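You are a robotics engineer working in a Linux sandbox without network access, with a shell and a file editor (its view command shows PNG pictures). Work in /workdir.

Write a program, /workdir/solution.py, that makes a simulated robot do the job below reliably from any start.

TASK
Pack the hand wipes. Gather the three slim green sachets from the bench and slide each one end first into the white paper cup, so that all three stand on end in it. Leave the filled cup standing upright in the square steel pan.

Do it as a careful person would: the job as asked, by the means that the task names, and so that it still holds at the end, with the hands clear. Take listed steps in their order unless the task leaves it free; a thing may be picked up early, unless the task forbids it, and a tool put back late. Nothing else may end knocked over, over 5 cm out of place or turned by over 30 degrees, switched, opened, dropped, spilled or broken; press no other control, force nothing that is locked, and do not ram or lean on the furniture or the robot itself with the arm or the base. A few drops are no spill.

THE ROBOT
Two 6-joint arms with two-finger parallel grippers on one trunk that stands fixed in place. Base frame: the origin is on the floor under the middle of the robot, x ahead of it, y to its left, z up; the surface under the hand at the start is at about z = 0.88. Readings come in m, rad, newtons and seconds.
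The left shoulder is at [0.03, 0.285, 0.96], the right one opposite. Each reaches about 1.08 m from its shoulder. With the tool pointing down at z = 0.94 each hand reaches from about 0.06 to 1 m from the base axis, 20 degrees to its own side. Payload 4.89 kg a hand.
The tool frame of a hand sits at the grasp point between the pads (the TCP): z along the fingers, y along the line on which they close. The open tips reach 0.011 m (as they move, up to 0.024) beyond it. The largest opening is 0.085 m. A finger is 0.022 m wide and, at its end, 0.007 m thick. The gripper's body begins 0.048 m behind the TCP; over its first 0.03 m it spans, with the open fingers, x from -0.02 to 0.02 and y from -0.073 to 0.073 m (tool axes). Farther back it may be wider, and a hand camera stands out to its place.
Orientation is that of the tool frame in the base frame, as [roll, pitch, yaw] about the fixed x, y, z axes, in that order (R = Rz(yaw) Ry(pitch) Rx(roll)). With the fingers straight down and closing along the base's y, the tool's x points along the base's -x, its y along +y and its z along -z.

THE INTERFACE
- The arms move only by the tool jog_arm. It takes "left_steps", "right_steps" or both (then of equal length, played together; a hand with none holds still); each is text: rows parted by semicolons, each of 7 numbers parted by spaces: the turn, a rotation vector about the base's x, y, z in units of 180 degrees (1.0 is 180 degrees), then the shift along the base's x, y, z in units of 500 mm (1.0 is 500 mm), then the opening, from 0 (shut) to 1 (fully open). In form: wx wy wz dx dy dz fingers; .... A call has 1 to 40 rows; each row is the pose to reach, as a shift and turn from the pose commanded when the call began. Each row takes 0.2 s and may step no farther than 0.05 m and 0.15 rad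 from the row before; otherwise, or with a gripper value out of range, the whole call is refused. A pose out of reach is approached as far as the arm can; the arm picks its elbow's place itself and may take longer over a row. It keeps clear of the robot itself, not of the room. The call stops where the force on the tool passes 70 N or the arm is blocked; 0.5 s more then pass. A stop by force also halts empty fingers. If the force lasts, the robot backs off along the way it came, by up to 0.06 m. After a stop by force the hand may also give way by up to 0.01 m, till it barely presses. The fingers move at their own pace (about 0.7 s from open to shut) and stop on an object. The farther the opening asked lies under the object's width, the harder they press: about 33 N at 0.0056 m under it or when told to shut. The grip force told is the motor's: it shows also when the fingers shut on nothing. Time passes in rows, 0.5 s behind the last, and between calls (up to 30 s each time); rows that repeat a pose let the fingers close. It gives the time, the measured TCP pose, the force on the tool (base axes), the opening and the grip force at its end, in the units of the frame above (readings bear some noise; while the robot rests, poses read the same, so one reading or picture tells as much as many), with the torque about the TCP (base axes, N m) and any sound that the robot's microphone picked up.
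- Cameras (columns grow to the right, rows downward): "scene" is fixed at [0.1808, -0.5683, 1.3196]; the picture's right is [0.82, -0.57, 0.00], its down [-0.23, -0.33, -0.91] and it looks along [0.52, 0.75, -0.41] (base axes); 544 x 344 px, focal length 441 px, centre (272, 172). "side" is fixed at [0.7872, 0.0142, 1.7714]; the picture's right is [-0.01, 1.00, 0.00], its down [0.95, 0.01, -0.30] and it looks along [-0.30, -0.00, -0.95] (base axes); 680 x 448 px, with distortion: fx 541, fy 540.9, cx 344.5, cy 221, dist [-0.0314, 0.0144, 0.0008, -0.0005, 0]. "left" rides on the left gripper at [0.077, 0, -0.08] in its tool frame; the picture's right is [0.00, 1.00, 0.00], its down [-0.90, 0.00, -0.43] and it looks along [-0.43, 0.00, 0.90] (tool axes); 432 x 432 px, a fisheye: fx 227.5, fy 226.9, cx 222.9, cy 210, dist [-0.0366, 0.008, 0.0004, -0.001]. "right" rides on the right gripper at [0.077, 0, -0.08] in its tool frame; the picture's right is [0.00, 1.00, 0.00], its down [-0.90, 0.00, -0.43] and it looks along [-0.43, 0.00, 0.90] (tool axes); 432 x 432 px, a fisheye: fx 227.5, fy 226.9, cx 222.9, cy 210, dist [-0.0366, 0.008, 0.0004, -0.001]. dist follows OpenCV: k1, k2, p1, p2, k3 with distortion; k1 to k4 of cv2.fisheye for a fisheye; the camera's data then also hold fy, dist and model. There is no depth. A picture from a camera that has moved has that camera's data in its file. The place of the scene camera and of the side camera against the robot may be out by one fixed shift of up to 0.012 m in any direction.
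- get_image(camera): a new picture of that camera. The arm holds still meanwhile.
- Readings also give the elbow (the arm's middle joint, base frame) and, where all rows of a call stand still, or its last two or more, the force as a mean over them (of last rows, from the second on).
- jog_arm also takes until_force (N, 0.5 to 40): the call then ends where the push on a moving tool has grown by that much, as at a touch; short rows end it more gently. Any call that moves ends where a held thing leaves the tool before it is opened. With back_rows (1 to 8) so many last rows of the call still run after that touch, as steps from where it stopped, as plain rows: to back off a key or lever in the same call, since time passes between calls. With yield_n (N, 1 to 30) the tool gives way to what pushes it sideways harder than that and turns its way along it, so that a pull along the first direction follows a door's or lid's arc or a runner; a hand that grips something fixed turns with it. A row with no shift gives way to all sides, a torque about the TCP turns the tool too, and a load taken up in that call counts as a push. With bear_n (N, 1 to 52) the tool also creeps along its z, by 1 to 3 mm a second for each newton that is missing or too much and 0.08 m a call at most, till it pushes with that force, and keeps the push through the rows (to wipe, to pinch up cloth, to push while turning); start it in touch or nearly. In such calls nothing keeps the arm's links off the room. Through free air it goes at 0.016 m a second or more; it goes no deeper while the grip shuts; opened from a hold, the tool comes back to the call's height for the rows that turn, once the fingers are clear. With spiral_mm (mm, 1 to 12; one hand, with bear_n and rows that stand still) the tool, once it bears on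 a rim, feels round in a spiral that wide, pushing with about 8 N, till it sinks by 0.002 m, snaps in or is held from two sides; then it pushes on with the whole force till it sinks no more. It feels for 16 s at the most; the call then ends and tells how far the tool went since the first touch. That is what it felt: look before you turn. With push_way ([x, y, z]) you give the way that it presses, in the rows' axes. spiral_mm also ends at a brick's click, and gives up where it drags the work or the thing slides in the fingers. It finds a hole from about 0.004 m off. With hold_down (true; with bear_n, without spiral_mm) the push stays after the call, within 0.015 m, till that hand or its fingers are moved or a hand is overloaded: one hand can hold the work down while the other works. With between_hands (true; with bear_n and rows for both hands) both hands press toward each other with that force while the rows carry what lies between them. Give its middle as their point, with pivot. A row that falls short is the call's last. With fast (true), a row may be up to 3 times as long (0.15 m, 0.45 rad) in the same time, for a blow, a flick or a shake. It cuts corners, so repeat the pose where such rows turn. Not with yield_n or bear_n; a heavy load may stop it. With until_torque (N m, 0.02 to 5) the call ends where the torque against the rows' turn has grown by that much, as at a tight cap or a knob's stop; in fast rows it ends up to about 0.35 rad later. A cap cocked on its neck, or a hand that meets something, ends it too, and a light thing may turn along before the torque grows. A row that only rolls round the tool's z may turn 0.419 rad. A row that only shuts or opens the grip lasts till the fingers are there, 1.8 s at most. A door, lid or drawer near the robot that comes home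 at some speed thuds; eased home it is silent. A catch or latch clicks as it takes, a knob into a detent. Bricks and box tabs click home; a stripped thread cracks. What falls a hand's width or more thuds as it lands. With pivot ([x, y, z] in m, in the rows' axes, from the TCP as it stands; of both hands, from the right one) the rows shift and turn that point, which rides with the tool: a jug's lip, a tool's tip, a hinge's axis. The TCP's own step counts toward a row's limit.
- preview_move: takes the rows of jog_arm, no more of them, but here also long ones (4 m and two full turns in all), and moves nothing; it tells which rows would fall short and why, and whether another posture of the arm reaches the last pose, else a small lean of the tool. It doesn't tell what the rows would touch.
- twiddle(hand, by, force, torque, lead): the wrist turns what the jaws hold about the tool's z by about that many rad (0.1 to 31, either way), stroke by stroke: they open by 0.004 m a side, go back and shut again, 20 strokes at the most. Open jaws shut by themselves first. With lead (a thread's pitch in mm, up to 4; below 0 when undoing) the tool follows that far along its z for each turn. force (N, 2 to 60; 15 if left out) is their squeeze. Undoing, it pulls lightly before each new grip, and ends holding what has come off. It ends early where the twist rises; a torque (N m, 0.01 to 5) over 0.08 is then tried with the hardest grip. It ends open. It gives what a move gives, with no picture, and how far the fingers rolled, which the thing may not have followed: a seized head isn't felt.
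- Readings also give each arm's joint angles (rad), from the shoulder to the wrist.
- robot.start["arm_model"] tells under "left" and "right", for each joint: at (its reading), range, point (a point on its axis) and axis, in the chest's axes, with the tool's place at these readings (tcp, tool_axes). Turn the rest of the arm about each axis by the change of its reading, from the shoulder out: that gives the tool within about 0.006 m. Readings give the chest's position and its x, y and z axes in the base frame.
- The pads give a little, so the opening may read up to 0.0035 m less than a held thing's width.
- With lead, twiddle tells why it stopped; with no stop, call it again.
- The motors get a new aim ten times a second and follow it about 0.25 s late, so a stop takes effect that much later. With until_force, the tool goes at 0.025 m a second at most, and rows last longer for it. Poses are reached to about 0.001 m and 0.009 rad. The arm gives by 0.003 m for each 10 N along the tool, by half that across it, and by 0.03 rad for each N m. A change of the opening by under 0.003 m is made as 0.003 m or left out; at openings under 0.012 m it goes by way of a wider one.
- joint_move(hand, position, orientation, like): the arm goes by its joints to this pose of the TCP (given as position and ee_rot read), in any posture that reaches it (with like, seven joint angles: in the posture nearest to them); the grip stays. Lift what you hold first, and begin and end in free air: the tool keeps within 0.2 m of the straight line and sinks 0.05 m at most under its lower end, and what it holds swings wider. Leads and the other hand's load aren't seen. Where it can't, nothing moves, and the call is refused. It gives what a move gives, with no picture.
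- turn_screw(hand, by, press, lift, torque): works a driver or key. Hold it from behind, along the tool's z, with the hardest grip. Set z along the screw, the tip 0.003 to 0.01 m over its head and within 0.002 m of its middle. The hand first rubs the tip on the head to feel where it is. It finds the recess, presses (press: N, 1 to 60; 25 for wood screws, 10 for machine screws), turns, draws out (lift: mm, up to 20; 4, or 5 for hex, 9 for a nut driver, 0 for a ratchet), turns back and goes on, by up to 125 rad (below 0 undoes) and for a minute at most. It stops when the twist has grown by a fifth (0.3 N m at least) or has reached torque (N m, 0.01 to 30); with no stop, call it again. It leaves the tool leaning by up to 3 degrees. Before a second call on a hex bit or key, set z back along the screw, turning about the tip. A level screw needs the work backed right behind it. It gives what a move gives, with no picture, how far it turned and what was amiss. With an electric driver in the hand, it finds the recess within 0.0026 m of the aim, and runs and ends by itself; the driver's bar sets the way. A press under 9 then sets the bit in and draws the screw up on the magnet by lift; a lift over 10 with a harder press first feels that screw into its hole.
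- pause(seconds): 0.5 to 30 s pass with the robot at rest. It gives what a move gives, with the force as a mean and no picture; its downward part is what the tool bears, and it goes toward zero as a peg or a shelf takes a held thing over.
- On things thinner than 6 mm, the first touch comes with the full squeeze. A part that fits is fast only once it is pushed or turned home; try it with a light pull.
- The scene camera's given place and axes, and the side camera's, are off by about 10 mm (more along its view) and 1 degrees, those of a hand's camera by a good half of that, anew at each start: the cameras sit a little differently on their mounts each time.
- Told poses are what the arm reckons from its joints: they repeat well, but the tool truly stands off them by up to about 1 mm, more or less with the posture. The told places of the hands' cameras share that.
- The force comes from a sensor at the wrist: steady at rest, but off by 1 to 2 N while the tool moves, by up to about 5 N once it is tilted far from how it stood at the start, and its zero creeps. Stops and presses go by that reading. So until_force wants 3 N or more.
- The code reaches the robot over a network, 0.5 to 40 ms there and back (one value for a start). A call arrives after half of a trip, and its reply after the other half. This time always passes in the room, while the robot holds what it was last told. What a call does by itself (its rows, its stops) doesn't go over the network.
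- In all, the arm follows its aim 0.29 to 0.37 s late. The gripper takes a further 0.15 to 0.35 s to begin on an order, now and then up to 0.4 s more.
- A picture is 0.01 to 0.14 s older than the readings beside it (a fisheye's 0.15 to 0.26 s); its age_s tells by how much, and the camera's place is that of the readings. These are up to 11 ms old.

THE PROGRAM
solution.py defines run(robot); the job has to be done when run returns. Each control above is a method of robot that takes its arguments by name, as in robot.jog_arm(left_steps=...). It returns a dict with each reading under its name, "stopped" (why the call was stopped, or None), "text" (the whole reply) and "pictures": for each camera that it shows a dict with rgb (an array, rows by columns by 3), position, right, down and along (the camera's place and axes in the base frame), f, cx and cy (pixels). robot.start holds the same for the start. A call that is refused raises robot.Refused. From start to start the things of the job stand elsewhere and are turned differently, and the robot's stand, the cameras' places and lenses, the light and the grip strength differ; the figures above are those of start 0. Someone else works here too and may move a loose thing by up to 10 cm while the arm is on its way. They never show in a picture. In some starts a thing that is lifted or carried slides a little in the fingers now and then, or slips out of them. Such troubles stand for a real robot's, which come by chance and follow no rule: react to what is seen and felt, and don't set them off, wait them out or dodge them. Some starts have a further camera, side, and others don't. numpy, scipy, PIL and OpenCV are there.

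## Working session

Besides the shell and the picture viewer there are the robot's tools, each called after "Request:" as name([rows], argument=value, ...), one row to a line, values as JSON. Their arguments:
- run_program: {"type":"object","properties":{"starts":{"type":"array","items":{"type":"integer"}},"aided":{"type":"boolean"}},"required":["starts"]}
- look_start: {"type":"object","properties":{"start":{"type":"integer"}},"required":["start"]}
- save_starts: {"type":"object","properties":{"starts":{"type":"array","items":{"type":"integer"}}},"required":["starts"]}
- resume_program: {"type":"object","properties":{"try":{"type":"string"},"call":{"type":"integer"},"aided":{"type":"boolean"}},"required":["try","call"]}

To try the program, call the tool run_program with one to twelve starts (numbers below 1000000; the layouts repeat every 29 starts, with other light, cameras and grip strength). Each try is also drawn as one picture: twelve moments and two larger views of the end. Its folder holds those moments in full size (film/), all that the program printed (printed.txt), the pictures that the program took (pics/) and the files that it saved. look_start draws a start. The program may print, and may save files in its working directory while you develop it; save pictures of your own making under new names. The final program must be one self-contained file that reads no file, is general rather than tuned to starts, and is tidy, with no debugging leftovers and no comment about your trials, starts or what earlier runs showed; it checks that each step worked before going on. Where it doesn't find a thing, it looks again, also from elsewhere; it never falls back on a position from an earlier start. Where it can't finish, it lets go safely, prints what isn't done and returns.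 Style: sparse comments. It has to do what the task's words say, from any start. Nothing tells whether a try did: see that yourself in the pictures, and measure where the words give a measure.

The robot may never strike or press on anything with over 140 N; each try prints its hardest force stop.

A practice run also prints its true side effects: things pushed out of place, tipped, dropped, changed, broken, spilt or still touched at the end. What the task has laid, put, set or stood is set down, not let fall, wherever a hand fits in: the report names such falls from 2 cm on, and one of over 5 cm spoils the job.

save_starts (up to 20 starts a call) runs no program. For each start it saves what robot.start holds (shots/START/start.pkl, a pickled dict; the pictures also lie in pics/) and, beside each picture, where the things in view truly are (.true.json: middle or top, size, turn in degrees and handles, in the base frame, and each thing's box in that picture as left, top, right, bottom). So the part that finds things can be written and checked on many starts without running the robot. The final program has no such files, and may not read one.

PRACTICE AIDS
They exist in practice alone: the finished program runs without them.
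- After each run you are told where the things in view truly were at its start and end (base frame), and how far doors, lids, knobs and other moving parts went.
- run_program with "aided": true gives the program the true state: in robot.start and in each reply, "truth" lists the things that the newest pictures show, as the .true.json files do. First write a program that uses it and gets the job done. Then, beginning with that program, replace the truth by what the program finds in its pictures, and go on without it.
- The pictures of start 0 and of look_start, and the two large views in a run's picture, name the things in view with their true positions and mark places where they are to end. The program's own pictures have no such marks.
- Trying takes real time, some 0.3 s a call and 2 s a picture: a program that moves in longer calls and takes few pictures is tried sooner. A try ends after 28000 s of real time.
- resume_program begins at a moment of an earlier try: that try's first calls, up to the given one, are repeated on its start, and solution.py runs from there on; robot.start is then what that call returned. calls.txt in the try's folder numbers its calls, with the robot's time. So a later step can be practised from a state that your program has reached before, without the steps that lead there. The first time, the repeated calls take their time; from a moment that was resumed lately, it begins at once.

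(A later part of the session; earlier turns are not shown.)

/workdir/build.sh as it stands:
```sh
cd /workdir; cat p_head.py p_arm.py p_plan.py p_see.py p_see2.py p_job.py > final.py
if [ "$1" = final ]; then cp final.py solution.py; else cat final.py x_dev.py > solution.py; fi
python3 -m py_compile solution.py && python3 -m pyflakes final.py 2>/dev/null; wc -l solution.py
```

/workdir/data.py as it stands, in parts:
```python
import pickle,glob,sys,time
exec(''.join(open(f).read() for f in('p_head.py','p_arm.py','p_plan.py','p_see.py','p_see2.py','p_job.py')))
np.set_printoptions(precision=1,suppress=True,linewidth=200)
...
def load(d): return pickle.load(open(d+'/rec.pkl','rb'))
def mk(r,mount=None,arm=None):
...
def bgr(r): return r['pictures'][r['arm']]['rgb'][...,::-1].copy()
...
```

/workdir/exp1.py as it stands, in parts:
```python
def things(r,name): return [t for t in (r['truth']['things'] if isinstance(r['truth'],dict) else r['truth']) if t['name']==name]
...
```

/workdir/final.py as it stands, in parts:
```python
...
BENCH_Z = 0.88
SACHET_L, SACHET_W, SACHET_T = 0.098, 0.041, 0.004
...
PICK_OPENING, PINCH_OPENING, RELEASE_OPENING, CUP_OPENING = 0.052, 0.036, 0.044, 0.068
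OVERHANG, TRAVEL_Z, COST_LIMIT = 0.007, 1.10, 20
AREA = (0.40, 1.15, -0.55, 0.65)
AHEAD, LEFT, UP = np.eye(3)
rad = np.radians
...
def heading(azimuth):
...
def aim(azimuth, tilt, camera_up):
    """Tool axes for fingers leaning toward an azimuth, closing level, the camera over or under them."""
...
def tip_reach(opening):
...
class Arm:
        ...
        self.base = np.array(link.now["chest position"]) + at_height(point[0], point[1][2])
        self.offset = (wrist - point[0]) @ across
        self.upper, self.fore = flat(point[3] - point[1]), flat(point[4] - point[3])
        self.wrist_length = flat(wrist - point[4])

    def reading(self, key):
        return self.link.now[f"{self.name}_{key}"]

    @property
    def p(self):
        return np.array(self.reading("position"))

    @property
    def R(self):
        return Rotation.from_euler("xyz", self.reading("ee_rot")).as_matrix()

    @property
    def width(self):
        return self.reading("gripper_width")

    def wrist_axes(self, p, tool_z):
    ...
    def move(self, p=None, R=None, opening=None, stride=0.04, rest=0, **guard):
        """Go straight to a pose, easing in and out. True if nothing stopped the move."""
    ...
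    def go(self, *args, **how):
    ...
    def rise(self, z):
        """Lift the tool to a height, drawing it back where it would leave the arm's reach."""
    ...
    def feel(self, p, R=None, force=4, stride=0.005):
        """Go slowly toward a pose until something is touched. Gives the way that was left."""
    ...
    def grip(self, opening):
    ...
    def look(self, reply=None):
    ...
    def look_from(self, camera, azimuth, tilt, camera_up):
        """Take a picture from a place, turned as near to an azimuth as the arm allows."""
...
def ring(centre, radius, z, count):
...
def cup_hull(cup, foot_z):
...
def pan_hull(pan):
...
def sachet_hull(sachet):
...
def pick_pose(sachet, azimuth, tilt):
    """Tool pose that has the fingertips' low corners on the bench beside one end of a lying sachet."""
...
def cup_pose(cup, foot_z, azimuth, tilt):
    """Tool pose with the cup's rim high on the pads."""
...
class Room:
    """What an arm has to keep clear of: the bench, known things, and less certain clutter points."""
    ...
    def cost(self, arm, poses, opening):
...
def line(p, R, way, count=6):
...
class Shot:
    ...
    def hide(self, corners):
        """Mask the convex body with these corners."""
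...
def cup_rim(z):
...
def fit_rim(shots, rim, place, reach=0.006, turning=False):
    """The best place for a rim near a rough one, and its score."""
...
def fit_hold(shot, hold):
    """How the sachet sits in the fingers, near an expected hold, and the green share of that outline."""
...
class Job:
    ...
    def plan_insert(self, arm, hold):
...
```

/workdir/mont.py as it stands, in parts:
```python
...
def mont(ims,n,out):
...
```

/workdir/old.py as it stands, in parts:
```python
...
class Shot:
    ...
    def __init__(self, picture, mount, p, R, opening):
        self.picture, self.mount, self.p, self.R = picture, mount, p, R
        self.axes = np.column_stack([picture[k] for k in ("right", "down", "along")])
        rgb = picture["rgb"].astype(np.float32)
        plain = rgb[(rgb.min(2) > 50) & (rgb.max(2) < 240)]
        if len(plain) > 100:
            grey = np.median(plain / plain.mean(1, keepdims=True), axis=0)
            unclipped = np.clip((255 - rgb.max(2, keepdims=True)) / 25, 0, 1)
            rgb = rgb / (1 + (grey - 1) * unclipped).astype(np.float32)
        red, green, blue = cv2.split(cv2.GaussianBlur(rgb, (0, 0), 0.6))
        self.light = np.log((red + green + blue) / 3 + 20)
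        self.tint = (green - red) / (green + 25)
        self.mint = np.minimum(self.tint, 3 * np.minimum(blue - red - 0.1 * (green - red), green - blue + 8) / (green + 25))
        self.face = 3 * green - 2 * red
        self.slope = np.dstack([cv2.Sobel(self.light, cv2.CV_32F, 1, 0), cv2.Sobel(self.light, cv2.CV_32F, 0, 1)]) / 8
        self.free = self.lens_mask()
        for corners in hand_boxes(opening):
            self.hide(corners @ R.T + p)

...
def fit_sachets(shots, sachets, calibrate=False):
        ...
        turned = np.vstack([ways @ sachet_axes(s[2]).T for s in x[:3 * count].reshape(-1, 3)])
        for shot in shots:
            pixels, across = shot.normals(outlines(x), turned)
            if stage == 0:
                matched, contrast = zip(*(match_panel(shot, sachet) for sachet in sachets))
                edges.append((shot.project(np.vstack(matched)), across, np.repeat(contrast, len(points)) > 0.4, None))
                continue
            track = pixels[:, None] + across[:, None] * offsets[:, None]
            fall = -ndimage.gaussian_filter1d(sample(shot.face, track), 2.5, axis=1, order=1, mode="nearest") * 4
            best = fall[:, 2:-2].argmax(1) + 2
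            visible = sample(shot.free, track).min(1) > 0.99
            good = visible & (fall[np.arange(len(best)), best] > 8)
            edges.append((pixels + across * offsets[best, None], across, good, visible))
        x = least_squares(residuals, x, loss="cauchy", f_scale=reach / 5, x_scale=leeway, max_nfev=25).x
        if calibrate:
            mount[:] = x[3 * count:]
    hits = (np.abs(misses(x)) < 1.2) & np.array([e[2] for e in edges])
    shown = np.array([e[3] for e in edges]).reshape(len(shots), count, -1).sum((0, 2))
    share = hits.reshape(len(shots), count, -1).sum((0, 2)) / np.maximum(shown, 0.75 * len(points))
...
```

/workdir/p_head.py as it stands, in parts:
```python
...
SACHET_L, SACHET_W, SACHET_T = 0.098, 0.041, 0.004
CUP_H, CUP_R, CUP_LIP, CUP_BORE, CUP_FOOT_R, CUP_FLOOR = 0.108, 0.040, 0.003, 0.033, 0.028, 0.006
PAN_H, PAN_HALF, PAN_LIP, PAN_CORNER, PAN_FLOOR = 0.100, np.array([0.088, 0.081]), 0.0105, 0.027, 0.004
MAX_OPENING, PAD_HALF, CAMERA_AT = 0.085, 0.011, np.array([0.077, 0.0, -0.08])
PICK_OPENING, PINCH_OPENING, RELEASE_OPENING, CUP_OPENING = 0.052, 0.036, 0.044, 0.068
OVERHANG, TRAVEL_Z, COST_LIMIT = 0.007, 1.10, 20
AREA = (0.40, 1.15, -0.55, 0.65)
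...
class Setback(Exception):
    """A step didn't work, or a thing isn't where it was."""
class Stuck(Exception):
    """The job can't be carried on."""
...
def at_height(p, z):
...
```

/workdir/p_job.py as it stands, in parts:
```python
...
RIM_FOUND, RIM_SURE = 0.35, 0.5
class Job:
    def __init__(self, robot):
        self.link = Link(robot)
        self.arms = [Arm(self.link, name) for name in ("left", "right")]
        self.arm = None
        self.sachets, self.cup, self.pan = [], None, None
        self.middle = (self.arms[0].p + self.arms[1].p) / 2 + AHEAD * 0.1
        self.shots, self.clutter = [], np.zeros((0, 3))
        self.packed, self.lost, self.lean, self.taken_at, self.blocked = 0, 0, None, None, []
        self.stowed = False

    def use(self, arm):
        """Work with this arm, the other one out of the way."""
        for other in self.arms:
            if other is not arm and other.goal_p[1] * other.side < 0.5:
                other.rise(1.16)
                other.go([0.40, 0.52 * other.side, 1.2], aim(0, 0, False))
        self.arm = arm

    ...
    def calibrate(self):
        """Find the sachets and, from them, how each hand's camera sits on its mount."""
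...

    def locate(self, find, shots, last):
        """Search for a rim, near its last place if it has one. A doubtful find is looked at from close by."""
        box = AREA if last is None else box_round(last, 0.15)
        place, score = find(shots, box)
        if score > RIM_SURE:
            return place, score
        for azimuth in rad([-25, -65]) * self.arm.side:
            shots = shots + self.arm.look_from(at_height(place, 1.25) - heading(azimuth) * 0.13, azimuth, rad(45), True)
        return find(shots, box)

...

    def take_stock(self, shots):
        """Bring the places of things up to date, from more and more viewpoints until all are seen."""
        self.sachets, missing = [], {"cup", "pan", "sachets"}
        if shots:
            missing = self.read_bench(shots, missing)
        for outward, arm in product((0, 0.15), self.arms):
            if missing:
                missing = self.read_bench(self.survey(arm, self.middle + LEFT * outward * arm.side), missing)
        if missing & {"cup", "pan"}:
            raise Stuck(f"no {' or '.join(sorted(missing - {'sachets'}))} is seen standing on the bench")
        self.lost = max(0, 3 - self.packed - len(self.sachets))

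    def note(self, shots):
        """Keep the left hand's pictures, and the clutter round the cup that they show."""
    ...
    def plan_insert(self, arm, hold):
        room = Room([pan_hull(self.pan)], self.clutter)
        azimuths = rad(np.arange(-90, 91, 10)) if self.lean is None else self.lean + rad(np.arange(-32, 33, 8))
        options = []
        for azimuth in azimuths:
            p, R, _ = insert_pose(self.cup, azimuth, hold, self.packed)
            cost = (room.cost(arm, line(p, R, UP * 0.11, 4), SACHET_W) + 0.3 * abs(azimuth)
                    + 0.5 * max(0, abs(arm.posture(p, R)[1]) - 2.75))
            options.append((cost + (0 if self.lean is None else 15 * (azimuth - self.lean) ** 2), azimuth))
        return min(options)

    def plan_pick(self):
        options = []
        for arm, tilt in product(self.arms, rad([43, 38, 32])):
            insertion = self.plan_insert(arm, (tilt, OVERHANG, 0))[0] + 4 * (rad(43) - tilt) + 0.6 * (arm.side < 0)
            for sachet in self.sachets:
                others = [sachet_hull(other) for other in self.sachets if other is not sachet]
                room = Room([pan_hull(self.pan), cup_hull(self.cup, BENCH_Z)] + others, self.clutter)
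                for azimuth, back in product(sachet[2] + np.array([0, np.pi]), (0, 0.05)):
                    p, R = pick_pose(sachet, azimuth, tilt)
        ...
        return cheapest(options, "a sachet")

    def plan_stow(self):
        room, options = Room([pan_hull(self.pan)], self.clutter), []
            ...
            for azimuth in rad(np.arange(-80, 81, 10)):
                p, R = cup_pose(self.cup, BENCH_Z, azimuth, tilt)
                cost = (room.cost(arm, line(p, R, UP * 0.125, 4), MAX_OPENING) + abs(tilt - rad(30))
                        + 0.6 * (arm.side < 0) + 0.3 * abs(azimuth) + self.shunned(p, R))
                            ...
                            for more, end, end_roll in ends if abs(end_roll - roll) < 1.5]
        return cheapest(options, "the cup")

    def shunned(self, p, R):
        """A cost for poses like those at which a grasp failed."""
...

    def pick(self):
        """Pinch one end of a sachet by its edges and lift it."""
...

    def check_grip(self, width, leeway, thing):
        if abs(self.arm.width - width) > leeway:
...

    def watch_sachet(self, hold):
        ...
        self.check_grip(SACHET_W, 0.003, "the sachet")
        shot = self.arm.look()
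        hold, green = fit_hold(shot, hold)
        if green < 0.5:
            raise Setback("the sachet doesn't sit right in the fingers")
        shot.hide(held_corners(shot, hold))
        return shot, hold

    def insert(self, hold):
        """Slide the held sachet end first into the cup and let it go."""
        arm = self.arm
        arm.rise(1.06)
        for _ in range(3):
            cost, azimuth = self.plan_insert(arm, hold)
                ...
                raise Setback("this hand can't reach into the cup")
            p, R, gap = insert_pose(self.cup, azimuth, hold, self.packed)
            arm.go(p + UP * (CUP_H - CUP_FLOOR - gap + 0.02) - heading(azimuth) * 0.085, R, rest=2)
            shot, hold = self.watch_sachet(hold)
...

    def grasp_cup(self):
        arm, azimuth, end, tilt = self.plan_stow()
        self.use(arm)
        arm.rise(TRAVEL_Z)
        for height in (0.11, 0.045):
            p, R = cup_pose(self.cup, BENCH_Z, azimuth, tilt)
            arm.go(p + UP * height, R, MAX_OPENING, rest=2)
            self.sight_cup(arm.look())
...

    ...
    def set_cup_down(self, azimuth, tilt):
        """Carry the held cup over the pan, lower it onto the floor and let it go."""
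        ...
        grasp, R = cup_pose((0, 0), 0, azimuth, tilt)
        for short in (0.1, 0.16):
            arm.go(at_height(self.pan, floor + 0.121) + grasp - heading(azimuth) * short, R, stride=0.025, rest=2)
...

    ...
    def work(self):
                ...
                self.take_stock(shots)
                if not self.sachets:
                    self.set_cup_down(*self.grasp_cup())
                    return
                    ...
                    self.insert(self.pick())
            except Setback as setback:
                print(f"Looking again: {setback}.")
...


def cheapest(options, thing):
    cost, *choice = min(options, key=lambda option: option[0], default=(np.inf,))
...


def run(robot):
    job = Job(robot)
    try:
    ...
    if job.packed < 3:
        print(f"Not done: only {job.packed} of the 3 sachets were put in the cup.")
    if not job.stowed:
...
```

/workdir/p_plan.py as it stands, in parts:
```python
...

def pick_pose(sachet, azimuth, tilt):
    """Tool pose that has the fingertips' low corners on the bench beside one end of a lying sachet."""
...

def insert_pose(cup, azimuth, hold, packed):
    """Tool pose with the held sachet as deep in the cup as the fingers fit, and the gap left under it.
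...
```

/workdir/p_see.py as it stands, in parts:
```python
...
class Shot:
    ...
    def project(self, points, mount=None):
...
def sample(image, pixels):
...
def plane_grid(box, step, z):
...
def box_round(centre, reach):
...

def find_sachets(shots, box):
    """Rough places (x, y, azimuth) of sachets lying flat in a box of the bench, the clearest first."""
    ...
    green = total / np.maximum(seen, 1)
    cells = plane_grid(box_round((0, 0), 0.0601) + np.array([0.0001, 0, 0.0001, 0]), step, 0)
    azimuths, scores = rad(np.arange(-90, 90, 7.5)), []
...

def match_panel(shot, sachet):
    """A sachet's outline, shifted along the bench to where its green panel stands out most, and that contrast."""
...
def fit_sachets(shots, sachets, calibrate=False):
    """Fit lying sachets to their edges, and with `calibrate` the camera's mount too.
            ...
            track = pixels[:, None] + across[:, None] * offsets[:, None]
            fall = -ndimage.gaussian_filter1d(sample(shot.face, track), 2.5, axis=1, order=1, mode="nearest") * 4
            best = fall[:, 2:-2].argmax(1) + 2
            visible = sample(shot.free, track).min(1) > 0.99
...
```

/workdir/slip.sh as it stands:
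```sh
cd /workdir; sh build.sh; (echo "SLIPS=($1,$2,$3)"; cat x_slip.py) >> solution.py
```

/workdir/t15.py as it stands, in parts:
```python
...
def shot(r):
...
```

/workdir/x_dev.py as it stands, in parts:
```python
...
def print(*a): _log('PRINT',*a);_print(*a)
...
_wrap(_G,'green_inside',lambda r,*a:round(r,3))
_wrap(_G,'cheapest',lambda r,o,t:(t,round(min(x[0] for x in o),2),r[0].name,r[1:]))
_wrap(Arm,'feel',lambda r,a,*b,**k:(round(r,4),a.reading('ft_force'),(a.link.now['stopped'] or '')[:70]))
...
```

```bash
cd /workdir && python3 - <<'EOF'
s=open('old.py').read()
s1=s.replace("self.face = 3 * green - 2 * red","self.face = np.dstack([3 * green - 2 * red, 2 * green - 3 * red])")
s1=s1.replace('''order=1, mode="nearest") * 4
''','''order=1, mode="nearest") * 4
            fall = np.where(fall[..., :1].max(1) > THR, fall[..., 0], fall[..., 1])
''')
open('v1.py','w').write(s1.replace('THR','8'))
open('v2.py','w').write(s1.replace('THR','14'))
open('v3.py','w').write(s1.replace("np.where(fall[..., :1].max(1) > THR, fall[..., 0], fall[..., 1])","fall.max(2)"))
open('v4.py','w').write(s1.replace("np.where(fall[..., :1].max(1) > THR, fall[..., 0], fall[..., 1])","(fall * (1, 0.5)).max(2)"))
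EOF
nproc; for v in v1 v2 v3 v4; do (timeout 550 python3 t15.py $v > v/$v.txt 2>&1 &) ; done; sleep 100; for v in v1 v2 v3 v4; do echo $v; cat v/$v.txt; done
```

```text
2
v1
one 106 share [0.53 0.8  0.93 0.97 1.   1.   1.   1.   1.   1.   1.   1.  ] abs err p50/p95/max [[1.71 3.9  4.81]
 [0.7  1.35 1.66]
 [0.24 0.54 1.21]]
none [0.23 0.23 0.23 0.23 0.28 0.28 0.35 0.38] 81
many 87 share [0.5  0.5  0.52 0.53 0.53 0.53 0.54 0.59 0.61 0.61 0.61 0.62] 0.8855721393034826 err [1.77 4.3  4.63]
v2
one 106 share [0.57 0.8  0.9  0.93 0.97 1.   1.   1.   1.   1.   1.   1.  ] abs err p50/p95/max [[1.71 3.9  4.81]
 [0.7  1.36 1.66]
 [0.24 0.54 0.72]]
none [0.22 0.23 0.23 0.23 0.29 0.33 0.35 0.38] 85
many 87 share [0.53 0.54 0.54 0.54 0.55 0.56 0.56 0.6  0.64 0.64 0.65 0.65] 0.87 err [1.83 4.36 4.61]
v3
one 106 share [0.6  0.8  0.9  0.93 0.97 1.   1.   1.   1.   1.   1.   1.  ] abs err p50/p95/max [[1.71 3.9  4.81]
 [0.7  1.36 1.66]
 [0.24 0.54 0.72]]
none [0.23 0.23 0.23 0.23 0.31 0.35 0.38 0.38] 83
many 87 share [0.53 0.53 0.55 0.55 0.55 0.55 0.57 0.64 0.65 0.66 0.66 0.66] 0.8491379310344828 err [1.93 8.9  9.45]
v4
one 106 share [0.57 0.8  0.93 0.95 1.   1.   1.   1.   1.   1.   1.   1.  ] abs err p50/p95/max [[1.71 3.9  4.81]
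 [0.7  1.34 1.66]
 [0.24 0.54 0.77]]
none [0.2  0.2  0.22 0.23 0.23 0.25 0.25 0.35] 84
many 87 share [0.55 0.55 0.55 0.56 0.56 0.57 0.58 0.58 0.58 0.61 0.61 0.61] 0.8660287081339713 err [1.78 4.38 4.53]
```

```bash
cd /workdir && python3 - <<'EOF'
s=open('p_see.py').read()
s=s.replace("self.face = 3 * green - 2 * red","self.face = np.dstack([3 * green - 2 * red, green - 1.5 * red])")
s=s.replace('''order=1, mode="nearest") * 4
''','''order=1, mode="nearest").max(2) * 4
''') if False else s
old='''            fall = -ndimage.gaussian_filter1d(sample(shot.face, track), 2.5, axis=1, order=1, mode="nearest") * 4
'''
new='''            fall = -4 * ndimage.gaussian_filter1d(sample(shot.face, track), 2.5, axis=1, order=1, mode="nearest").min(2)
'''
assert old in s
open('p_see.py','w').write(s.replace(old,new))
EOF
sh build.sh
cat > t16.py <<'EOF'
exec(open('data.py').read())
ims=[]
for d,i0,c in (('runs/015_start148',21,(0.798,0.291,0.9)),('runs/016_start5',None,(0.725,0.022,0.926))):
    R=load(d)
    if i0 is None: i0=next(i for i in range(15,len(R)) if R[i]['tag']=='survey')
    for r in R[i0:i0+6]:
        s=mk(r);p=np.round(s.project(np.array(c))).astype(int);im=np.pad(bgr(r),((60,60),(60,60),(0,0)))
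        m=np.pad(np.clip((s.mint-0.03)/0.06,0,1)*255,60).astype(np.uint8)
        p=np.clip(p,0,431)
        a=im[p[1]:p[1]+120,p[0]:p[0]+120];b=cv2.cvtColor(m[p[1]:p[1]+120,p[0]:p[0]+120],cv2.COLOR_GRAY2BGR)
        ims.append(cv2.resize(np.vstack([a,b]),None,fx=2,fy=2,interpolation=cv2.INTER_CUBIC))
mont(ims,6,'v/a.png')
EOF
python3 t16.py
```

```text
1105 solution.py
```

View /workdir/v/a.png

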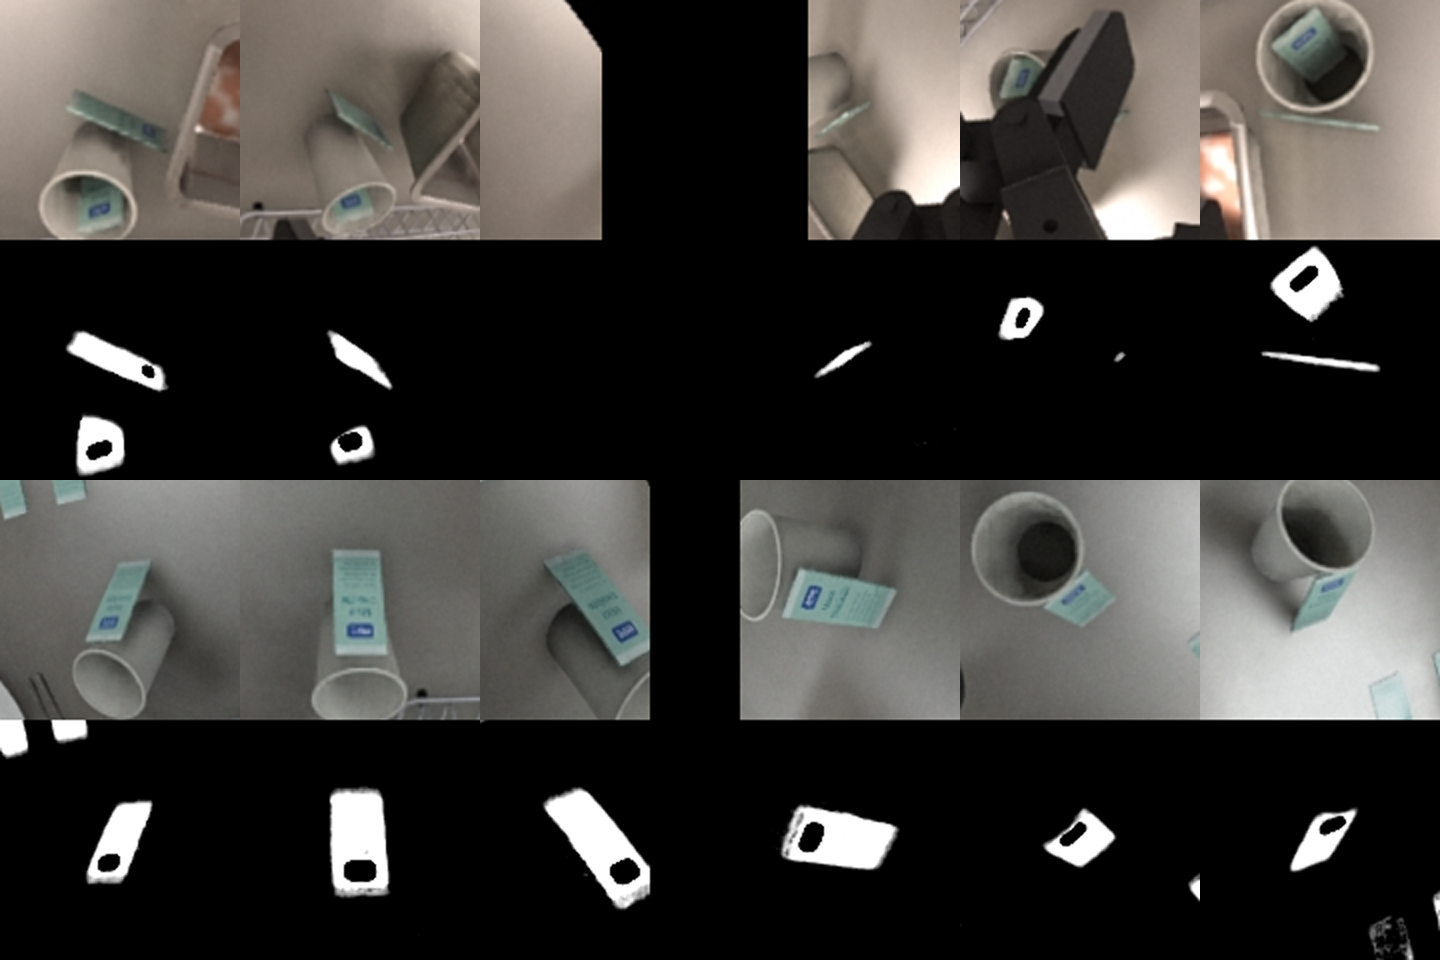

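```bash
cd /workdir && grep -h cheapest runs/0{07,08,09,10,14,15}_*/log.txt | awk -F', ' '{print $2, $1}' | sort -g | tail -5; cat > t17.py <<'EOF'
exec(open('data.py').read())
import types,json
def job_for(n):
    st=pickle.load(open(f'shots/{n}/start.pkl','rb'))
    j=Job(types.SimpleNamespace(start=st))
    T={}
    for f in glob.glob(f'shots/{n}/pics/*.true.json'):
        for t in json.load(open(f))['things']: T[t['name']]=t
    j.cup=np.array([*T['paper cup']['centre'][:2],0]);p=T['steel food pan'];j.pan=np.array([*p['centre'][:2],rad(p['yaw'])])
    return j
def best(j,sachet,tilts,backs=(0,0.05)):
    room=Room([pan_hull(j.pan),cup_hull(j.cup,BENCH_Z)],j.clutter);out=[]
    for tilt in rad(tilts):
        c=np.inf
        for arm in j.arms:
            if (arm.name,tilt) not in j.ins: j.ins[arm.name,tilt]=j.plan_insert(arm,(tilt,OVERHANG,0))[0]
            for az,back in product(sachet[2]+np.array([0,np.pi]),backs):
                p,R=pick_pose(sachet,az,tilt)
                c=min(c,j.ins[arm.name,tilt]+room.cost(arm,line(p,R,UP*.11-heading(az)*back),PICK_OPENING))
        out.append(c)
    return out
if __name__=='__main__':
    rng=np.random.default_rng(0);res=[];tilts=[43,38,32,22,12,3]
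    ns=sorted(int(d.split('/')[1]) for d in glob.glob('shots/*'))
    for n in ns[:29]:
        try: j=job_for(n)
        except KeyError: continue
        j.ins={};tree=cKDTree(np.vstack([pan_hull(j.pan),cup_hull(j.cup,BENCH_Z)]));k=0
        while k<12:
            a=rng.uniform(2,4.6);r=rng.uniform(0.04,0.16);s=np.array([*(j.cup[:2]+heading(a)[:2]*r),rng.uniform(0,np.pi)])
            if tree.query(sachet_hull(s))[0].min()<0.006 or np.linalg.norm(s[:2]-j.pan[:2])<0.09 or r<0.05: continue
            k+=1;res.append(best(j,s,tilts))
    res=np.array(res)
    for lim in (3,8,12,20): print(lim,[round(float((res[:,:k].min(1)<lim).mean()),2) for k in range(1,7)])
    print(len(res))
EOF
timeout 550 python3 t17.py
```

```text
2.19  287.4 cheapest ('the cup'
2.24  361.3 cheapest ('the cup'
3.52  457.3 cheapest ('a sachet'
4.07  211.1 cheapest ('the cup'
5.03  213.0 cheapest ('the cup'
3 [0.79, 0.81, 0.83, 0.86, 0.87, 0.87]
8 [0.81, 0.84, 0.86, 0.88, 0.89, 0.89]
12 [0.83, 0.86, 0.87, 0.9, 0.91, 0.91]
20 [0.87, 0.9, 0.92, 0.94, 0.95, 0.95]
348
```

```bash
cd /workdir && python3 - <<'EOF'
s=open('p_see.py').read()
old=s[s.index("def find_sachets(shots, box):"):s.index("    cells = plane_grid(box_round((0, 0), 0.0601)")]
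new='''def green_votes(shots, points):
    """For each point, how many pictures show it sachet green, and how many show it at all."""
    votes, seen = 0.0, 0.0
    for shot in shots:
        pixels = shot.project(points)
        free = sample(shot.free, pixels) > 0.99
        votes, seen = votes + free * np.clip((sample(shot.mint, pixels) - 0.03) / 0.06, 0, 1), seen + free
    return votes, np.maximum(seen, 1)


def find_sachets(shots, box):
    """Rough places (x, y, azimuth) of sachets lying flat in a box of the bench, the clearest first."""
    step = 0.003
    grid = plane_grid(box, step, BENCH_Z + SACHET_T)
    green = np.divide(*green_votes(shots, grid))
'''
s=s.replace(old,new)
open('p_see.py','w').write(s)
EOF
cat > t18.py <<'EOF'
exec(open('data.py').read())
def surveys(R):
    for i in range(8,len(R)-5):
        if all(x['tag']=='survey' and x['arm']==R[i]['arm'] for x in R[i:i+6]) and (R[i-1]['tag']!='survey' or R[i-1]['arm']!=R[i]['arm']): yield i
def blobs(S,z):
    grid=plane_grid(AREA,0.002,BENCH_Z+z);v,n=green_votes(S,grid)
    lab,c=ndimage.label((v>2.4)&(v>0.65*n),np.ones((3,3)))
    out=[]
    for k in range(1,c+1):
        P=grid[lab==k]
        if len(P)>=5: out.append((len(P),P.mean(0)[:2].round(3).tolist(),np.round(1000*np.sqrt(12*np.abs(np.linalg.eigvalsh(np.cov(P[:,:2].T))))).tolist()))
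    return out
for d in ['runs/015_start148','runs/016_start5','runs/016_start14','runs/016_start21']:
    R=load(d);print(d)
    for i in list(surveys(R))[:5]:
        S=[mk(r,R[-1]['mount'] if R[-1]['arm']==r['arm'] else None) for r in R[i:i+6]]
        print(' ',i,R[i]['arm'],blobs(S,0.03))
EOF
timeout 500 python3 t18.py
```

```text
runs/015_start148
  8 left [(161, [0.634, -0.024], [13.0, 52.0]), (158, [0.637, 0.064], [17.0, 50.0]), (7, [0.619, -0.111], [5.0, 7.0]), (175, [0.643, -0.108], [19.0, 37.0])]
  21 left [(166, [0.634, -0.024], [13.0, 53.0]), (171, [0.794, 0.284], [8.0, 84.0])]
  27 right [(372, [0.639, -0.04], [35.0, 46.0]), (10, [0.659, -0.543], [4.0, 11.0])]
  33 left [(214, [0.642, -0.014], [22.0, 41.0]), (216, [0.79, 0.278], [13.0, 66.0])]
  39 right [(292, [0.636, -0.056], [29.0, 46.0]), (21, [0.658, -0.541], [6.0, 17.0]), (12, [0.655, -0.507], [3.0, 14.0]), (20, [0.656, -0.483], [3.0, 30.0])]
runs/016_start5
  8 left [(5, [0.536, -0.118], [0.0, 11.0]), (463, [0.588, -0.212], [35.0, 60.0]), (411, [0.586, -0.125], [28.0, 59.0]), (313, [0.586, -0.039], [22.0, 57.0])]
  19 left [(278, [0.583, -0.121], [18.0, 61.0]), (215, [0.584, -0.039], [20.0, 57.0]), (21, [0.564, -0.14], [7.0, 14.0]), (406, [0.721, 0.022], [39.0, 43.0])]
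  27 right [(13, [0.552, -0.064], [5.0, 13.0]), (367, [0.589, -0.135], [28.0, 54.0]), (5, [0.56, -0.049], [3.0, 6.0]), (391, [0.591, -0.051], [32.0, 51.0]), (336, [0.723, 0.027], [23.0, 61.0])]
  37 left [(187, [0.584, -0.037], [13.0, 57.0]), (409, [0.722, 0.022], [39.0, 44.0])]
  43 right [(14, [0.552, -0.064], [5.0, 12.0]), (397, [0.591, -0.05], [32.0, 52.0]), (350, [0.723, 0.028], [23.0, 62.0]), (20, [0.796, 0.057], [5.0, 18.0])]
runs/016_start14
  8 left [(191, [0.688, -0.023], [14.0, 56.0]), (180, [0.694, -0.107], [18.0, 43.0]), (173, [0.693, 0.065], [17.0, 52.0])]
  16 left [(205, [0.686, -0.022], [15.0, 54.0]), (209, [0.693, 0.066], [20.0, 49.0]), (242, [0.693, -0.109], [26.0, 41.0]), (8, [0.673, -0.124], [4.0, 8.0]), (9, [0.697, 0.046], [4.0, 12.0])]
  24 left [(202, [0.686, -0.022], [15.0, 55.0]), (9, [0.671, -0.111], [6.0, 8.0]), (172, [0.697, -0.107], [19.0, 38.0]), (284, [0.762, 0.17], [25.0, 51.0]), (24, [0.756, 0.206], [7.0, 14.0])]
  32 left [(8, [0.655, -0.076], [4.0, 9.0]), (5, [0.656, -0.049], [2.0, 10.0]), (646, [0.694, -0.047], [42.0, 83.0]), (277, [0.762, 0.17], [25.0, 50.0]), (21, [0.756, 0.206], [7.0, 13.0])]
  39 left [(8, [0.655, -0.049], [4.0, 9.0]), (683, [0.694, -0.047], [43.0, 83.0]), (5, [0.675, -0.084], [6.0, 8.0]), (286, [0.762, 0.17], [25.0, 52.0]), (27, [0.756, 0.205], [9.0, 14.0])]
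runs/016_start21
  8 left [(233, [0.639, -0.068], [17.0, 56.0]), (277, [0.642, -0.156], [25.0, 49.0]), (8, [0.613, -0.161], [4.0, 8.0]), (11, [0.617, 0.008], [4.0, 11.0]), (16, [0.63, 0.016], [6.0, 12.0]), (54, [0.656, 0.017], [9.0, 25.0])]
  16 left [(299, [0.64, -0.157], [26.0, 49.0]), (7, [0.613, 0.01], [4.0, 8.0]), (88, [0.646, 0.017], [10.0, 47.0]), (305, [0.726, 0.076], [26.0, 52.0])]
  24 left [(321, [0.64, -0.157], [28.0, 51.0]), (13, [0.628, 0.016], [7.0, 9.0]), (61, [0.656, 0.017], [10.0, 23.0]), (310, [0.725, 0.076], [27.0, 51.0])]
  32 left [(24, [0.63, 0.016], [8.0, 13.0]), (54, [0.655, 0.017], [8.0, 27.0]), (5, [0.682, 0.018], [3.0, 9.0]), (431, [0.711, 0.041], [34.0, 55.0]), (76, [0.732, 0.092], [21.0, 47.0])]
  44 left [(407, [0.71, 0.04], [33.0, 53.0]), (23, [0.715, 0.091], [10.0, 11.0]), (38, [0.743, 0.093], [10.0, 26.0])]
```

```bash
cd /workdir && python3 - <<'EOF'
def sub(path, pairs):
    s=open(path).read()
    for a,b in pairs:
        if isinstance(a,tuple):
            i=s.index(a[0]);j=s.index(a[1],i);s=s[:i]+b+s[j:]
        else:
            assert s.count(a)==1,(path,a,s.count(a));s=s.replace(a,b)
    open(path,'w').write(s)
open('edit.py','w').write('''def sub(path, pairs):
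    s=open(path).read()
    for a,b in pairs:
        if isinstance(a,tuple):
            i=s.index(a[0]);j=s.index(a[1],i);s=s[:i]+b+s[j:]
        else:
            assert s.count(a)==1,(path,a,s.count(a));s=s.replace(a,b)
    open(path,'w').write(s)
''')
sub('p_head.py',[("OVERHANG, TRAVEL_Z, COST_LIMIT = 0.007, 1.10, 20","OVERHANG, TRAVEL_Z, COST_LIMIT = 0.007, 1.10, 12")])
sub('p_see.py',[("def match_panel(shot, sachet):",'''def find_stray(shots, box, known):
    """A level section through the largest green thing away from the known places, such as a sachet on edge."""
    grid = plane_grid(box, 0.002, BENCH_Z + 0.03)
    votes, seen = green_votes(shots, grid)
    green = (votes > 2.4) & (votes > 0.65 * seen)
    for place, radius in known:
        green &= np.linalg.norm(grid[..., :2] - place[:2], axis=2) > radius
    labels = ndimage.label(green, np.ones((3, 3)))[0]
    sizes = np.bincount(labels[green], minlength=1)
    return grid[labels == sizes.argmax()] if sizes.max() > 60 else None


def match_panel(shot, sachet):''')])
sub('p_plan.py',[(("def pick_pose(","def insert_pose("),'''def tip_pose(point, azimuth, tilt, opening):
    """Tool pose that has the low corners of the leaning fingertips on both sides of a point."""
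    R = aim(azimuth, tilt, False)
    return point - R @ np.array([PAD_HALF, 0.0, tip_reach(opening)]), R


def pick_pose(sachet, azimuth, tilt):
    return tip_pose(at_height(sachet, BENCH_Z) - heading(azimuth) * (SACHET_L / 2 - OVERHANG), azimuth, tilt, SACHET_W)


''')])
sub('p_job.py',[
("        self.sachets, self.cup, self.pan = [], None, None\n","        self.sachets, self.stray, self.cup, self.pan = [], None, None, None\n"),
(("    def use(self, arm):","    def use(self, arm):"),'''    @property
    def foot_z(self):
        return BENCH_Z + PAN_FLOOR * (np.linalg.norm(self.cup[:2] - self.pan[:2]) < 0.06)

'''),
(("    def locate(self","    def take_stock"),'''    def locate(self, find, shots):
        """Search the bench for a rim. A doubtful find is looked at from close by."""
        place, score = find(shots, AREA)
        if score > RIM_SURE:
            return place, score
        for azimuth in rad([-25, -65]) * self.arm.side:
            shots = shots + self.arm.look_from(at_height(place, 1.25) - heading(azimuth) * 0.13, azimuth, rad(45), True)
        return find(shots, AREA)

    def read_bench(self, shots, missing):
        """Take the places of the missing things from pictures. Gives those that are still missing."""
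        missing = set(missing)
        for name, find, least in (("cup", find_cup, RIM_FOUND), ("pan", find_pan, RIM_FOUND + 0.1)):
            if name in missing:
                place, score = self.locate(find, shots)
                if score > least:
                    setattr(self, name, place)
                    missing.remove(name)
        if "cup" not in missing:
            rough = [place for place in find_sachets(shots, AREA) if np.linalg.norm(place[:2] - self.cup[:2]) > CUP_R]
            for place, share in zip(*fit_sachets(shots, rough)) if rough else ():
                if share > 0.45 and all(np.linalg.norm(place[:2] - other[:2]) > 0.02 for other in self.sachets):
                    self.sachets.append(place)
            if len(self.sachets) < 3 - self.packed:
                self.stray = find_stray(shots, AREA, [(self.cup, CUP_BORE)] + [(s, 0.06) for s in self.sachets])
            if self.stray is not None or len(self.sachets) >= 3 - self.packed - self.lost:
                missing.discard("sachets")
        self.note(shots)
        return missing

'''),
('self.sachets, missing = [], {"cup", "pan", "sachets"}','self.sachets, self.stray, missing = [], None, {"cup", "pan", "sachets"}'),
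])
EOF
sed -n '/def take_stock/,/planning/p' p_job.py
```

```text
    def take_stock(self, shots):
        """Bring the places of things up to date, from more and more viewpoints until all are seen."""
        self.sachets, self.stray, missing = [], None, {"cup", "pan", "sachets"}
        if shots:
            missing = self.read_bench(shots, missing)
        for outward, arm in product((0, 0.15), self.arms):
            if missing:
                missing = self.read_bench(self.survey(arm, self.middle + LEFT * outward * arm.side), missing)
        if missing & {"cup", "pan"}:
            raise Stuck(f"no {' or '.join(sorted(missing - {'sachets'}))} is seen standing on the bench")
        self.lost = max(0, 3 - self.packed - len(self.sachets))

    def note(self, shots):
        """Keep the left hand's pictures, and the clutter round the cup that they show."""
        self.shots += shots if self.arm is self.arms[0] else []
        if self.cup is not None and self.pan is not None:
            points = find_clutter(self.shots, box_round(self.cup, 0.16))
            self.clutter = points[(np.linalg.norm(points[:, :2] - self.cup[:2], axis=1) > CUP_R + 0.008)
                                  & (np.linalg.norm(points[:, :2] - self.pan[:2], axis=1) > PAN_HALF.max() + 0.02)]

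    def sight_cup(self, shot, search=False):
        """Check the cup's place in a picture. Gives how far it has moved."""
        place, score = fit_rim([shot], cup_rim(BENCH_Z + CUP_H), self.cup)
        if search and score < RIM_SURE:
            place, score = max((place, score), find_cup([shot], box_round(self.cup, 0.13)), key=lambda f: f[1])
        if score < RIM_FOUND:
            raise Setback("the cup isn't where it was")
        shift, self.cup = np.linalg.norm(place[:2] - self.cup[:2]), place
        self.note([shot])
        return shift

    # ------------------------------------------------------------ planning
```

```bash
cd /workdir && python3 - <<'EOF'
from edit import sub
sub('p_job.py',[
('''            rough = [place for place in find_sachets(shots, AREA) if np.linalg.norm(place[:2] - self.cup[:2]) > CUP_R]
''','''            for shot in shots:
                shot.hide(ring(self.cup, CUP_R, BENCH_Z + CUP_H, 16))
            rough = find_sachets(shots, AREA)
'''),
("self.lost = max(0, 3 - self.packed - len(self.sachets))","self.lost = max(0, 3 - self.packed - len(self.sachets) - (self.stray is not None))"),
("fit_rim([shot], cup_rim(BENCH_Z + CUP_H), self.cup)","fit_rim([shot], cup_rim(self.foot_z + CUP_H), self.cup)"),
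('''            p, R, _ = insert_pose(self.cup, azimuth, hold, self.packed)
            cost =''','''            p, R, _ = insert_pose(self.cup, azimuth, hold, self.packed + self.lost)
            cost ='''),
(("    def plan_pick(self):","    def plan_stow"),'''    def room_round(self, sachet):
        others = [sachet_hull(other) for other in self.sachets if other is not sachet]
        return Room([pan_hull(self.pan), cup_hull(self.cup, BENCH_Z)] + others, self.clutter)

    def plan_pick(self):
        options = []
        for arm, tilt in product(self.arms, rad([43, 38, 32])):
            insertion = self.plan_insert(arm, (tilt, OVERHANG, 0))[0] + 4 * (rad(43) - tilt) + 0.6 * (arm.side < 0)
            for sachet in self.sachets:
                room = self.room_round(sachet)
                for azimuth, back in product(sachet[2] + np.array([0, np.pi]), (0, 0.05)):
                    p, R = pick_pose(sachet, azimuth, tilt)
                    way = UP * 0.11 - heading(azimuth) * back
                    cost = insertion + room.cost(arm, line(p, R, way), PICK_OPENING) + 4 * back + self.shunned(p, R)
                    options.append((cost, arm, sachet, azimuth, tilt, way))
        return cheapest(options)

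    def plan_push(self, room, points, z):
        """A level stroke of the shut fingers that meets these points broadside and takes them into the open."""
        middle, options = points.mean(0), []
        for direction, offset in product(rad(np.arange(0, 360, 20)), (0, -0.03, 0.03)):
            way, side = heading(direction), heading(direction + np.pi / 2)
            along, across = (points - middle) @ way, (points - middle) @ side
            gaps = [room.things.query(points + way * shift)[0].min() for shift in np.linspace(0, PUSH, 6)]
            lane = np.abs(across - offset) < 0.015
            if across.min() < offset < across.max() and min(gaps) > min(gaps[0], 0.015) - 0.002:
                start = at_height(middle, z) + side * offset + way * (along[lane].min() - 0.02)
                worth = (40 * min(gaps[-1], 0.06) + 20 * np.ptp(across) - 20 * abs(offset)
                         - 100 * max(0, self.middle[0] - (middle + way * PUSH)[0]))
                for arm, azimuth, tilt in product(self.arms, rad([-80, -40, 0, 40, 80]), rad([10, 35])):
                    p, R = tip_pose(start, azimuth, tilt, 0)
                    stroke = way * (PUSH + 0.01)
                    poses = line(p, R, UP * 0.11, 4) + line(p + stroke, R, UP * 0.11, 3) + [(p + stroke / 2, R)]
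                    options.append((room.cost(arm, poses, 0) + 4 - worth + self.shunned(p, R), arm, p, R, stroke))
        return cheapest(options)

'''),
('''                p, R = cup_pose(self.cup, BENCH_Z, azimuth, tilt)
                cost =''','''                p, R = cup_pose(self.cup, self.foot_z, azimuth, tilt)
                cost ='''),
('return cheapest(options, "the cup")','return cheapest(options)'),
(("    def pick(self):","    def check_grip"),'''    def push(self, sachet):
        """Push a cramped sachet into the open or, given none, the stray one over."""
        points, z = (self.stray, 0.02) if sachet is None else (sachet_hull(sachet), 0.0015)
        plan = self.plan_push(self.room_round(sachet), points, BENCH_Z + z)
        if plan is None:
            raise Stuck("there is no room to get at a sachet")
        arm, p, R, stroke = plan
        self.blocked.append((p, R))
        self.use(arm)
        arm.rise(TRAVEL_Z)
        arm.go(at_height(p, TRAVEL_Z), R, 0)
        arm.go(p + UP * 0.11)
        if arm.feel(p, force=3) < 0.004:
            arm.feel(arm.goal_p + stroke)
        raise Setback("a sachet couldn't be taken as it lay")

    def pick(self, arm, sachet, azimuth, tilt, way):
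        """Pinch one end of a sachet by its edges and lift it."""
        self.use(arm)
        p, R = pick_pose(sachet, azimuth, tilt)
        self.blocked.append((p, R))
        arm.rise(TRAVEL_Z)
        arm.go(at_height(p + way, TRAVEL_Z), R, PICK_OPENING)
        arm.go(p + way, rest=2)
        place = self.sight_sachet(np.array([*sachet[:2], azimuth]), 0.012)
        p, R = pick_pose(place, place[2], tilt)
        arm.go(p + way, R)
        if arm.feel(p + way / 4, force=5) > 0.005:
            raise Setback("something is in the way to the sachet")
        self.sight_sachet(place, 0.006)
        if arm.feel(p + UP * 0.006) > 0.004:
            raise Setback("something is in the way to the sachet")
        if arm.feel(p - UP * 0.007, force=3, stride=0.002) < 0.001:
            arm.move(p)
        arm.grip(PINCH_OPENING)
        self.taken_at = p, R, way, PICK_OPENING
        self.check_grip(SACHET_W, 0.003, "the sachet")
        self.blocked.pop()
        arm.go(p + way / 4, stride=0.015)
        arm.go(p + way)
        self.check_grip(SACHET_W, 0.003, "the sachet")
        self.sachets = [other for other in self.sachets if other is not sachet]
        return np.array([tilt, OVERHANG, 0])

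'''),
("    # ------------------------------------------------------------ planning\n",'''    def sight_sachet(self, expected, leeway):
        (place,), (share,) = fit_sachets([self.arm.look()], [expected])
        if share < 0.5 or np.linalg.norm(place[:2] - expected[:2]) > leeway:
            raise Setback("the sachet isn't where it was")
        return place

    # ------------------------------------------------------------ planning
'''),
('''        shot = self.arm.look()
        hold, green = fit_hold(shot, hold)
''','''        shot = self.arm.look()
        for sachet in self.sachets:
            shot.hide(sachet_hull(sachet))
        hold, green = fit_hold(shot, hold)
'''),
("        arm = self.arm\n        arm.rise(1.06)\n","        arm, before = self.arm, self.packed + self.lost\n        arm.rise(1.06)\n"),
('''            p, R, gap = insert_pose(self.cup, azimuth, hold, self.packed)
            arm.go(p + UP * (CUP_H''','''            p, R, gap = insert_pose(self.cup, azimuth, hold, before)
            arm.go(p + UP * (CUP_H'''),
('''        p, R, gap = insert_pose(self.cup, azimuth, hold, self.packed)
        lift =''','''        p, R, gap = insert_pose(self.cup, azimuth, hold, before)
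        lift ='''),
('''        p, R, _ = insert_pose(self.cup, azimuth, hold, self.packed)
        arm.go(p + lift, R)''','''        p, R, _ = insert_pose(self.cup, azimuth, hold, before)
        arm.go(p + lift, R)'''),
('''    def grasp_cup(self):
        arm, azimuth, end, tilt = self.plan_stow()
        self.use(arm)
''','''    def grasp_cup(self):
        plan = self.plan_stow()
        if plan is None:
            raise Setback("there is no room to take the cup")
        arm, azimuth, end, tilt = plan
        self.use(arm)
'''),
('''            p, R = cup_pose(self.cup, BENCH_Z, azimuth, tilt)
            arm.go(p + UP * height''','''            p, R = cup_pose(self.cup, self.foot_z, azimuth, tilt)
            arm.go(p + UP * height'''),
('''        p, R = cup_pose(self.cup, BENCH_Z, azimuth, tilt)
        self.blocked''','''        p, R = cup_pose(self.cup, self.foot_z, azimuth, tilt)
        self.blocked'''),
("for short in (0.1, 0.16):","for short in (0.135, 0.09):"),
(("                if not self.sachets:\n","            except Setback as setback"),'''                if self.stray is not None:
                    self.push(None)
                if not self.sachets:
                    self.set_cup_down(*self.grasp_cup())
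                    return
                while self.sachets:
                    self.insert(self.pick(*self.plan_pick() or self.push(self.sachets[0])))
'''),
(("def cheapest(","def run("),'''def cheapest(options):
    cost, *choice = min(options, key=lambda option: option[0], default=(np.inf,))
    return choice if cost < COST_LIMIT else None


'''),
("were put in the cup","are known to be in the cup"),
])
sub('p_head.py',[("OVERHANG, TRAVEL_Z, COST_LIMIT = 0.007, 1.10, 12","OVERHANG, PUSH, TRAVEL_Z, COST_LIMIT = 0.007, 0.05, 1.10, 12")])
sub('x_dev.py',[("lambda r,o,t:(t,round(min(x[0] for x in o),2),r[0].name,r[1:]))","lambda r,o:(_sys._getframe(2).f_code.co_name,round(min(x[0] for x in o),2),r and r[0].name,r and [x for x in r[1:] if np.ndim(x)<2]))\n_wrap(_G,'find_stray',lambda r,*a:r is not None and (len(r),r.mean(0),np.ptp(r,axis=0)))")])
EOF
sh build.sh; sed -n '/    def work/,$p' p_job.py
```

```text
1174 solution.py
    def work(self):
        shots = self.calibrate()
        for _ in range(10):
            try:
                self.take_stock(shots)
                if self.stray is not None:
                    self.push(None)
                if not self.sachets:
                    self.set_cup_down(*self.grasp_cup())
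                    return
                while self.sachets:
                    self.insert(self.pick(*self.plan_pick() or self.push(self.sachets[0])))
            except Setback as setback:
                print(f"Looking again: {setback}.")
                self.let_go()
            shots = []
        raise Stuck("too many setbacks")


def cheapest(options):
    cost, *choice = min(options, key=lambda option: option[0], default=(np.inf,))
    return choice if cost < COST_LIMIT else None


def run(robot):
    job = Job(robot)
    try:
        job.work()
    except (Setback, Stuck, robot.Refused) as trouble:
        print(f"Stopped: {trouble}.")
        with suppress(Stuck, robot.Refused):
            job.let_go()
    if job.packed < 3:
        print(f"Not done: only {job.packed} of the 3 sachets are known to be in the cup.")
    if not job.stowed:
        print("Not done: the filled cup wasn't seen standing in the pan.")
```

```bash
cd /workdir && python3 - <<'EOF'
from edit import sub
sub('p_job.py',[
('''            arm.feel(arm.goal_p + stroke)
        raise Setback("a sachet couldn't be taken as it lay")
''','''            arm.feel(arm.goal_p + stroke)
'''),
(("    def work(self):","            except Setback as setback"),'''    def pack(self):
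        while self.sachets:
            plan = self.plan_pick()
            if plan is None:
                self.push(self.sachets[0])
                return
            self.insert(self.pick(*plan))

    def work(self):
        shots = self.calibrate()
        for _ in range(14):
            try:
                self.take_stock(shots)
                if self.stray is not None:
                    self.push(None)
                elif self.sachets:
                    self.pack()
                else:
                    self.set_cup_down(*self.grasp_cup())
                    return
'''),
])
EOF
sh slip.sh 3 0 0
```

```text
1181 solution.py
```

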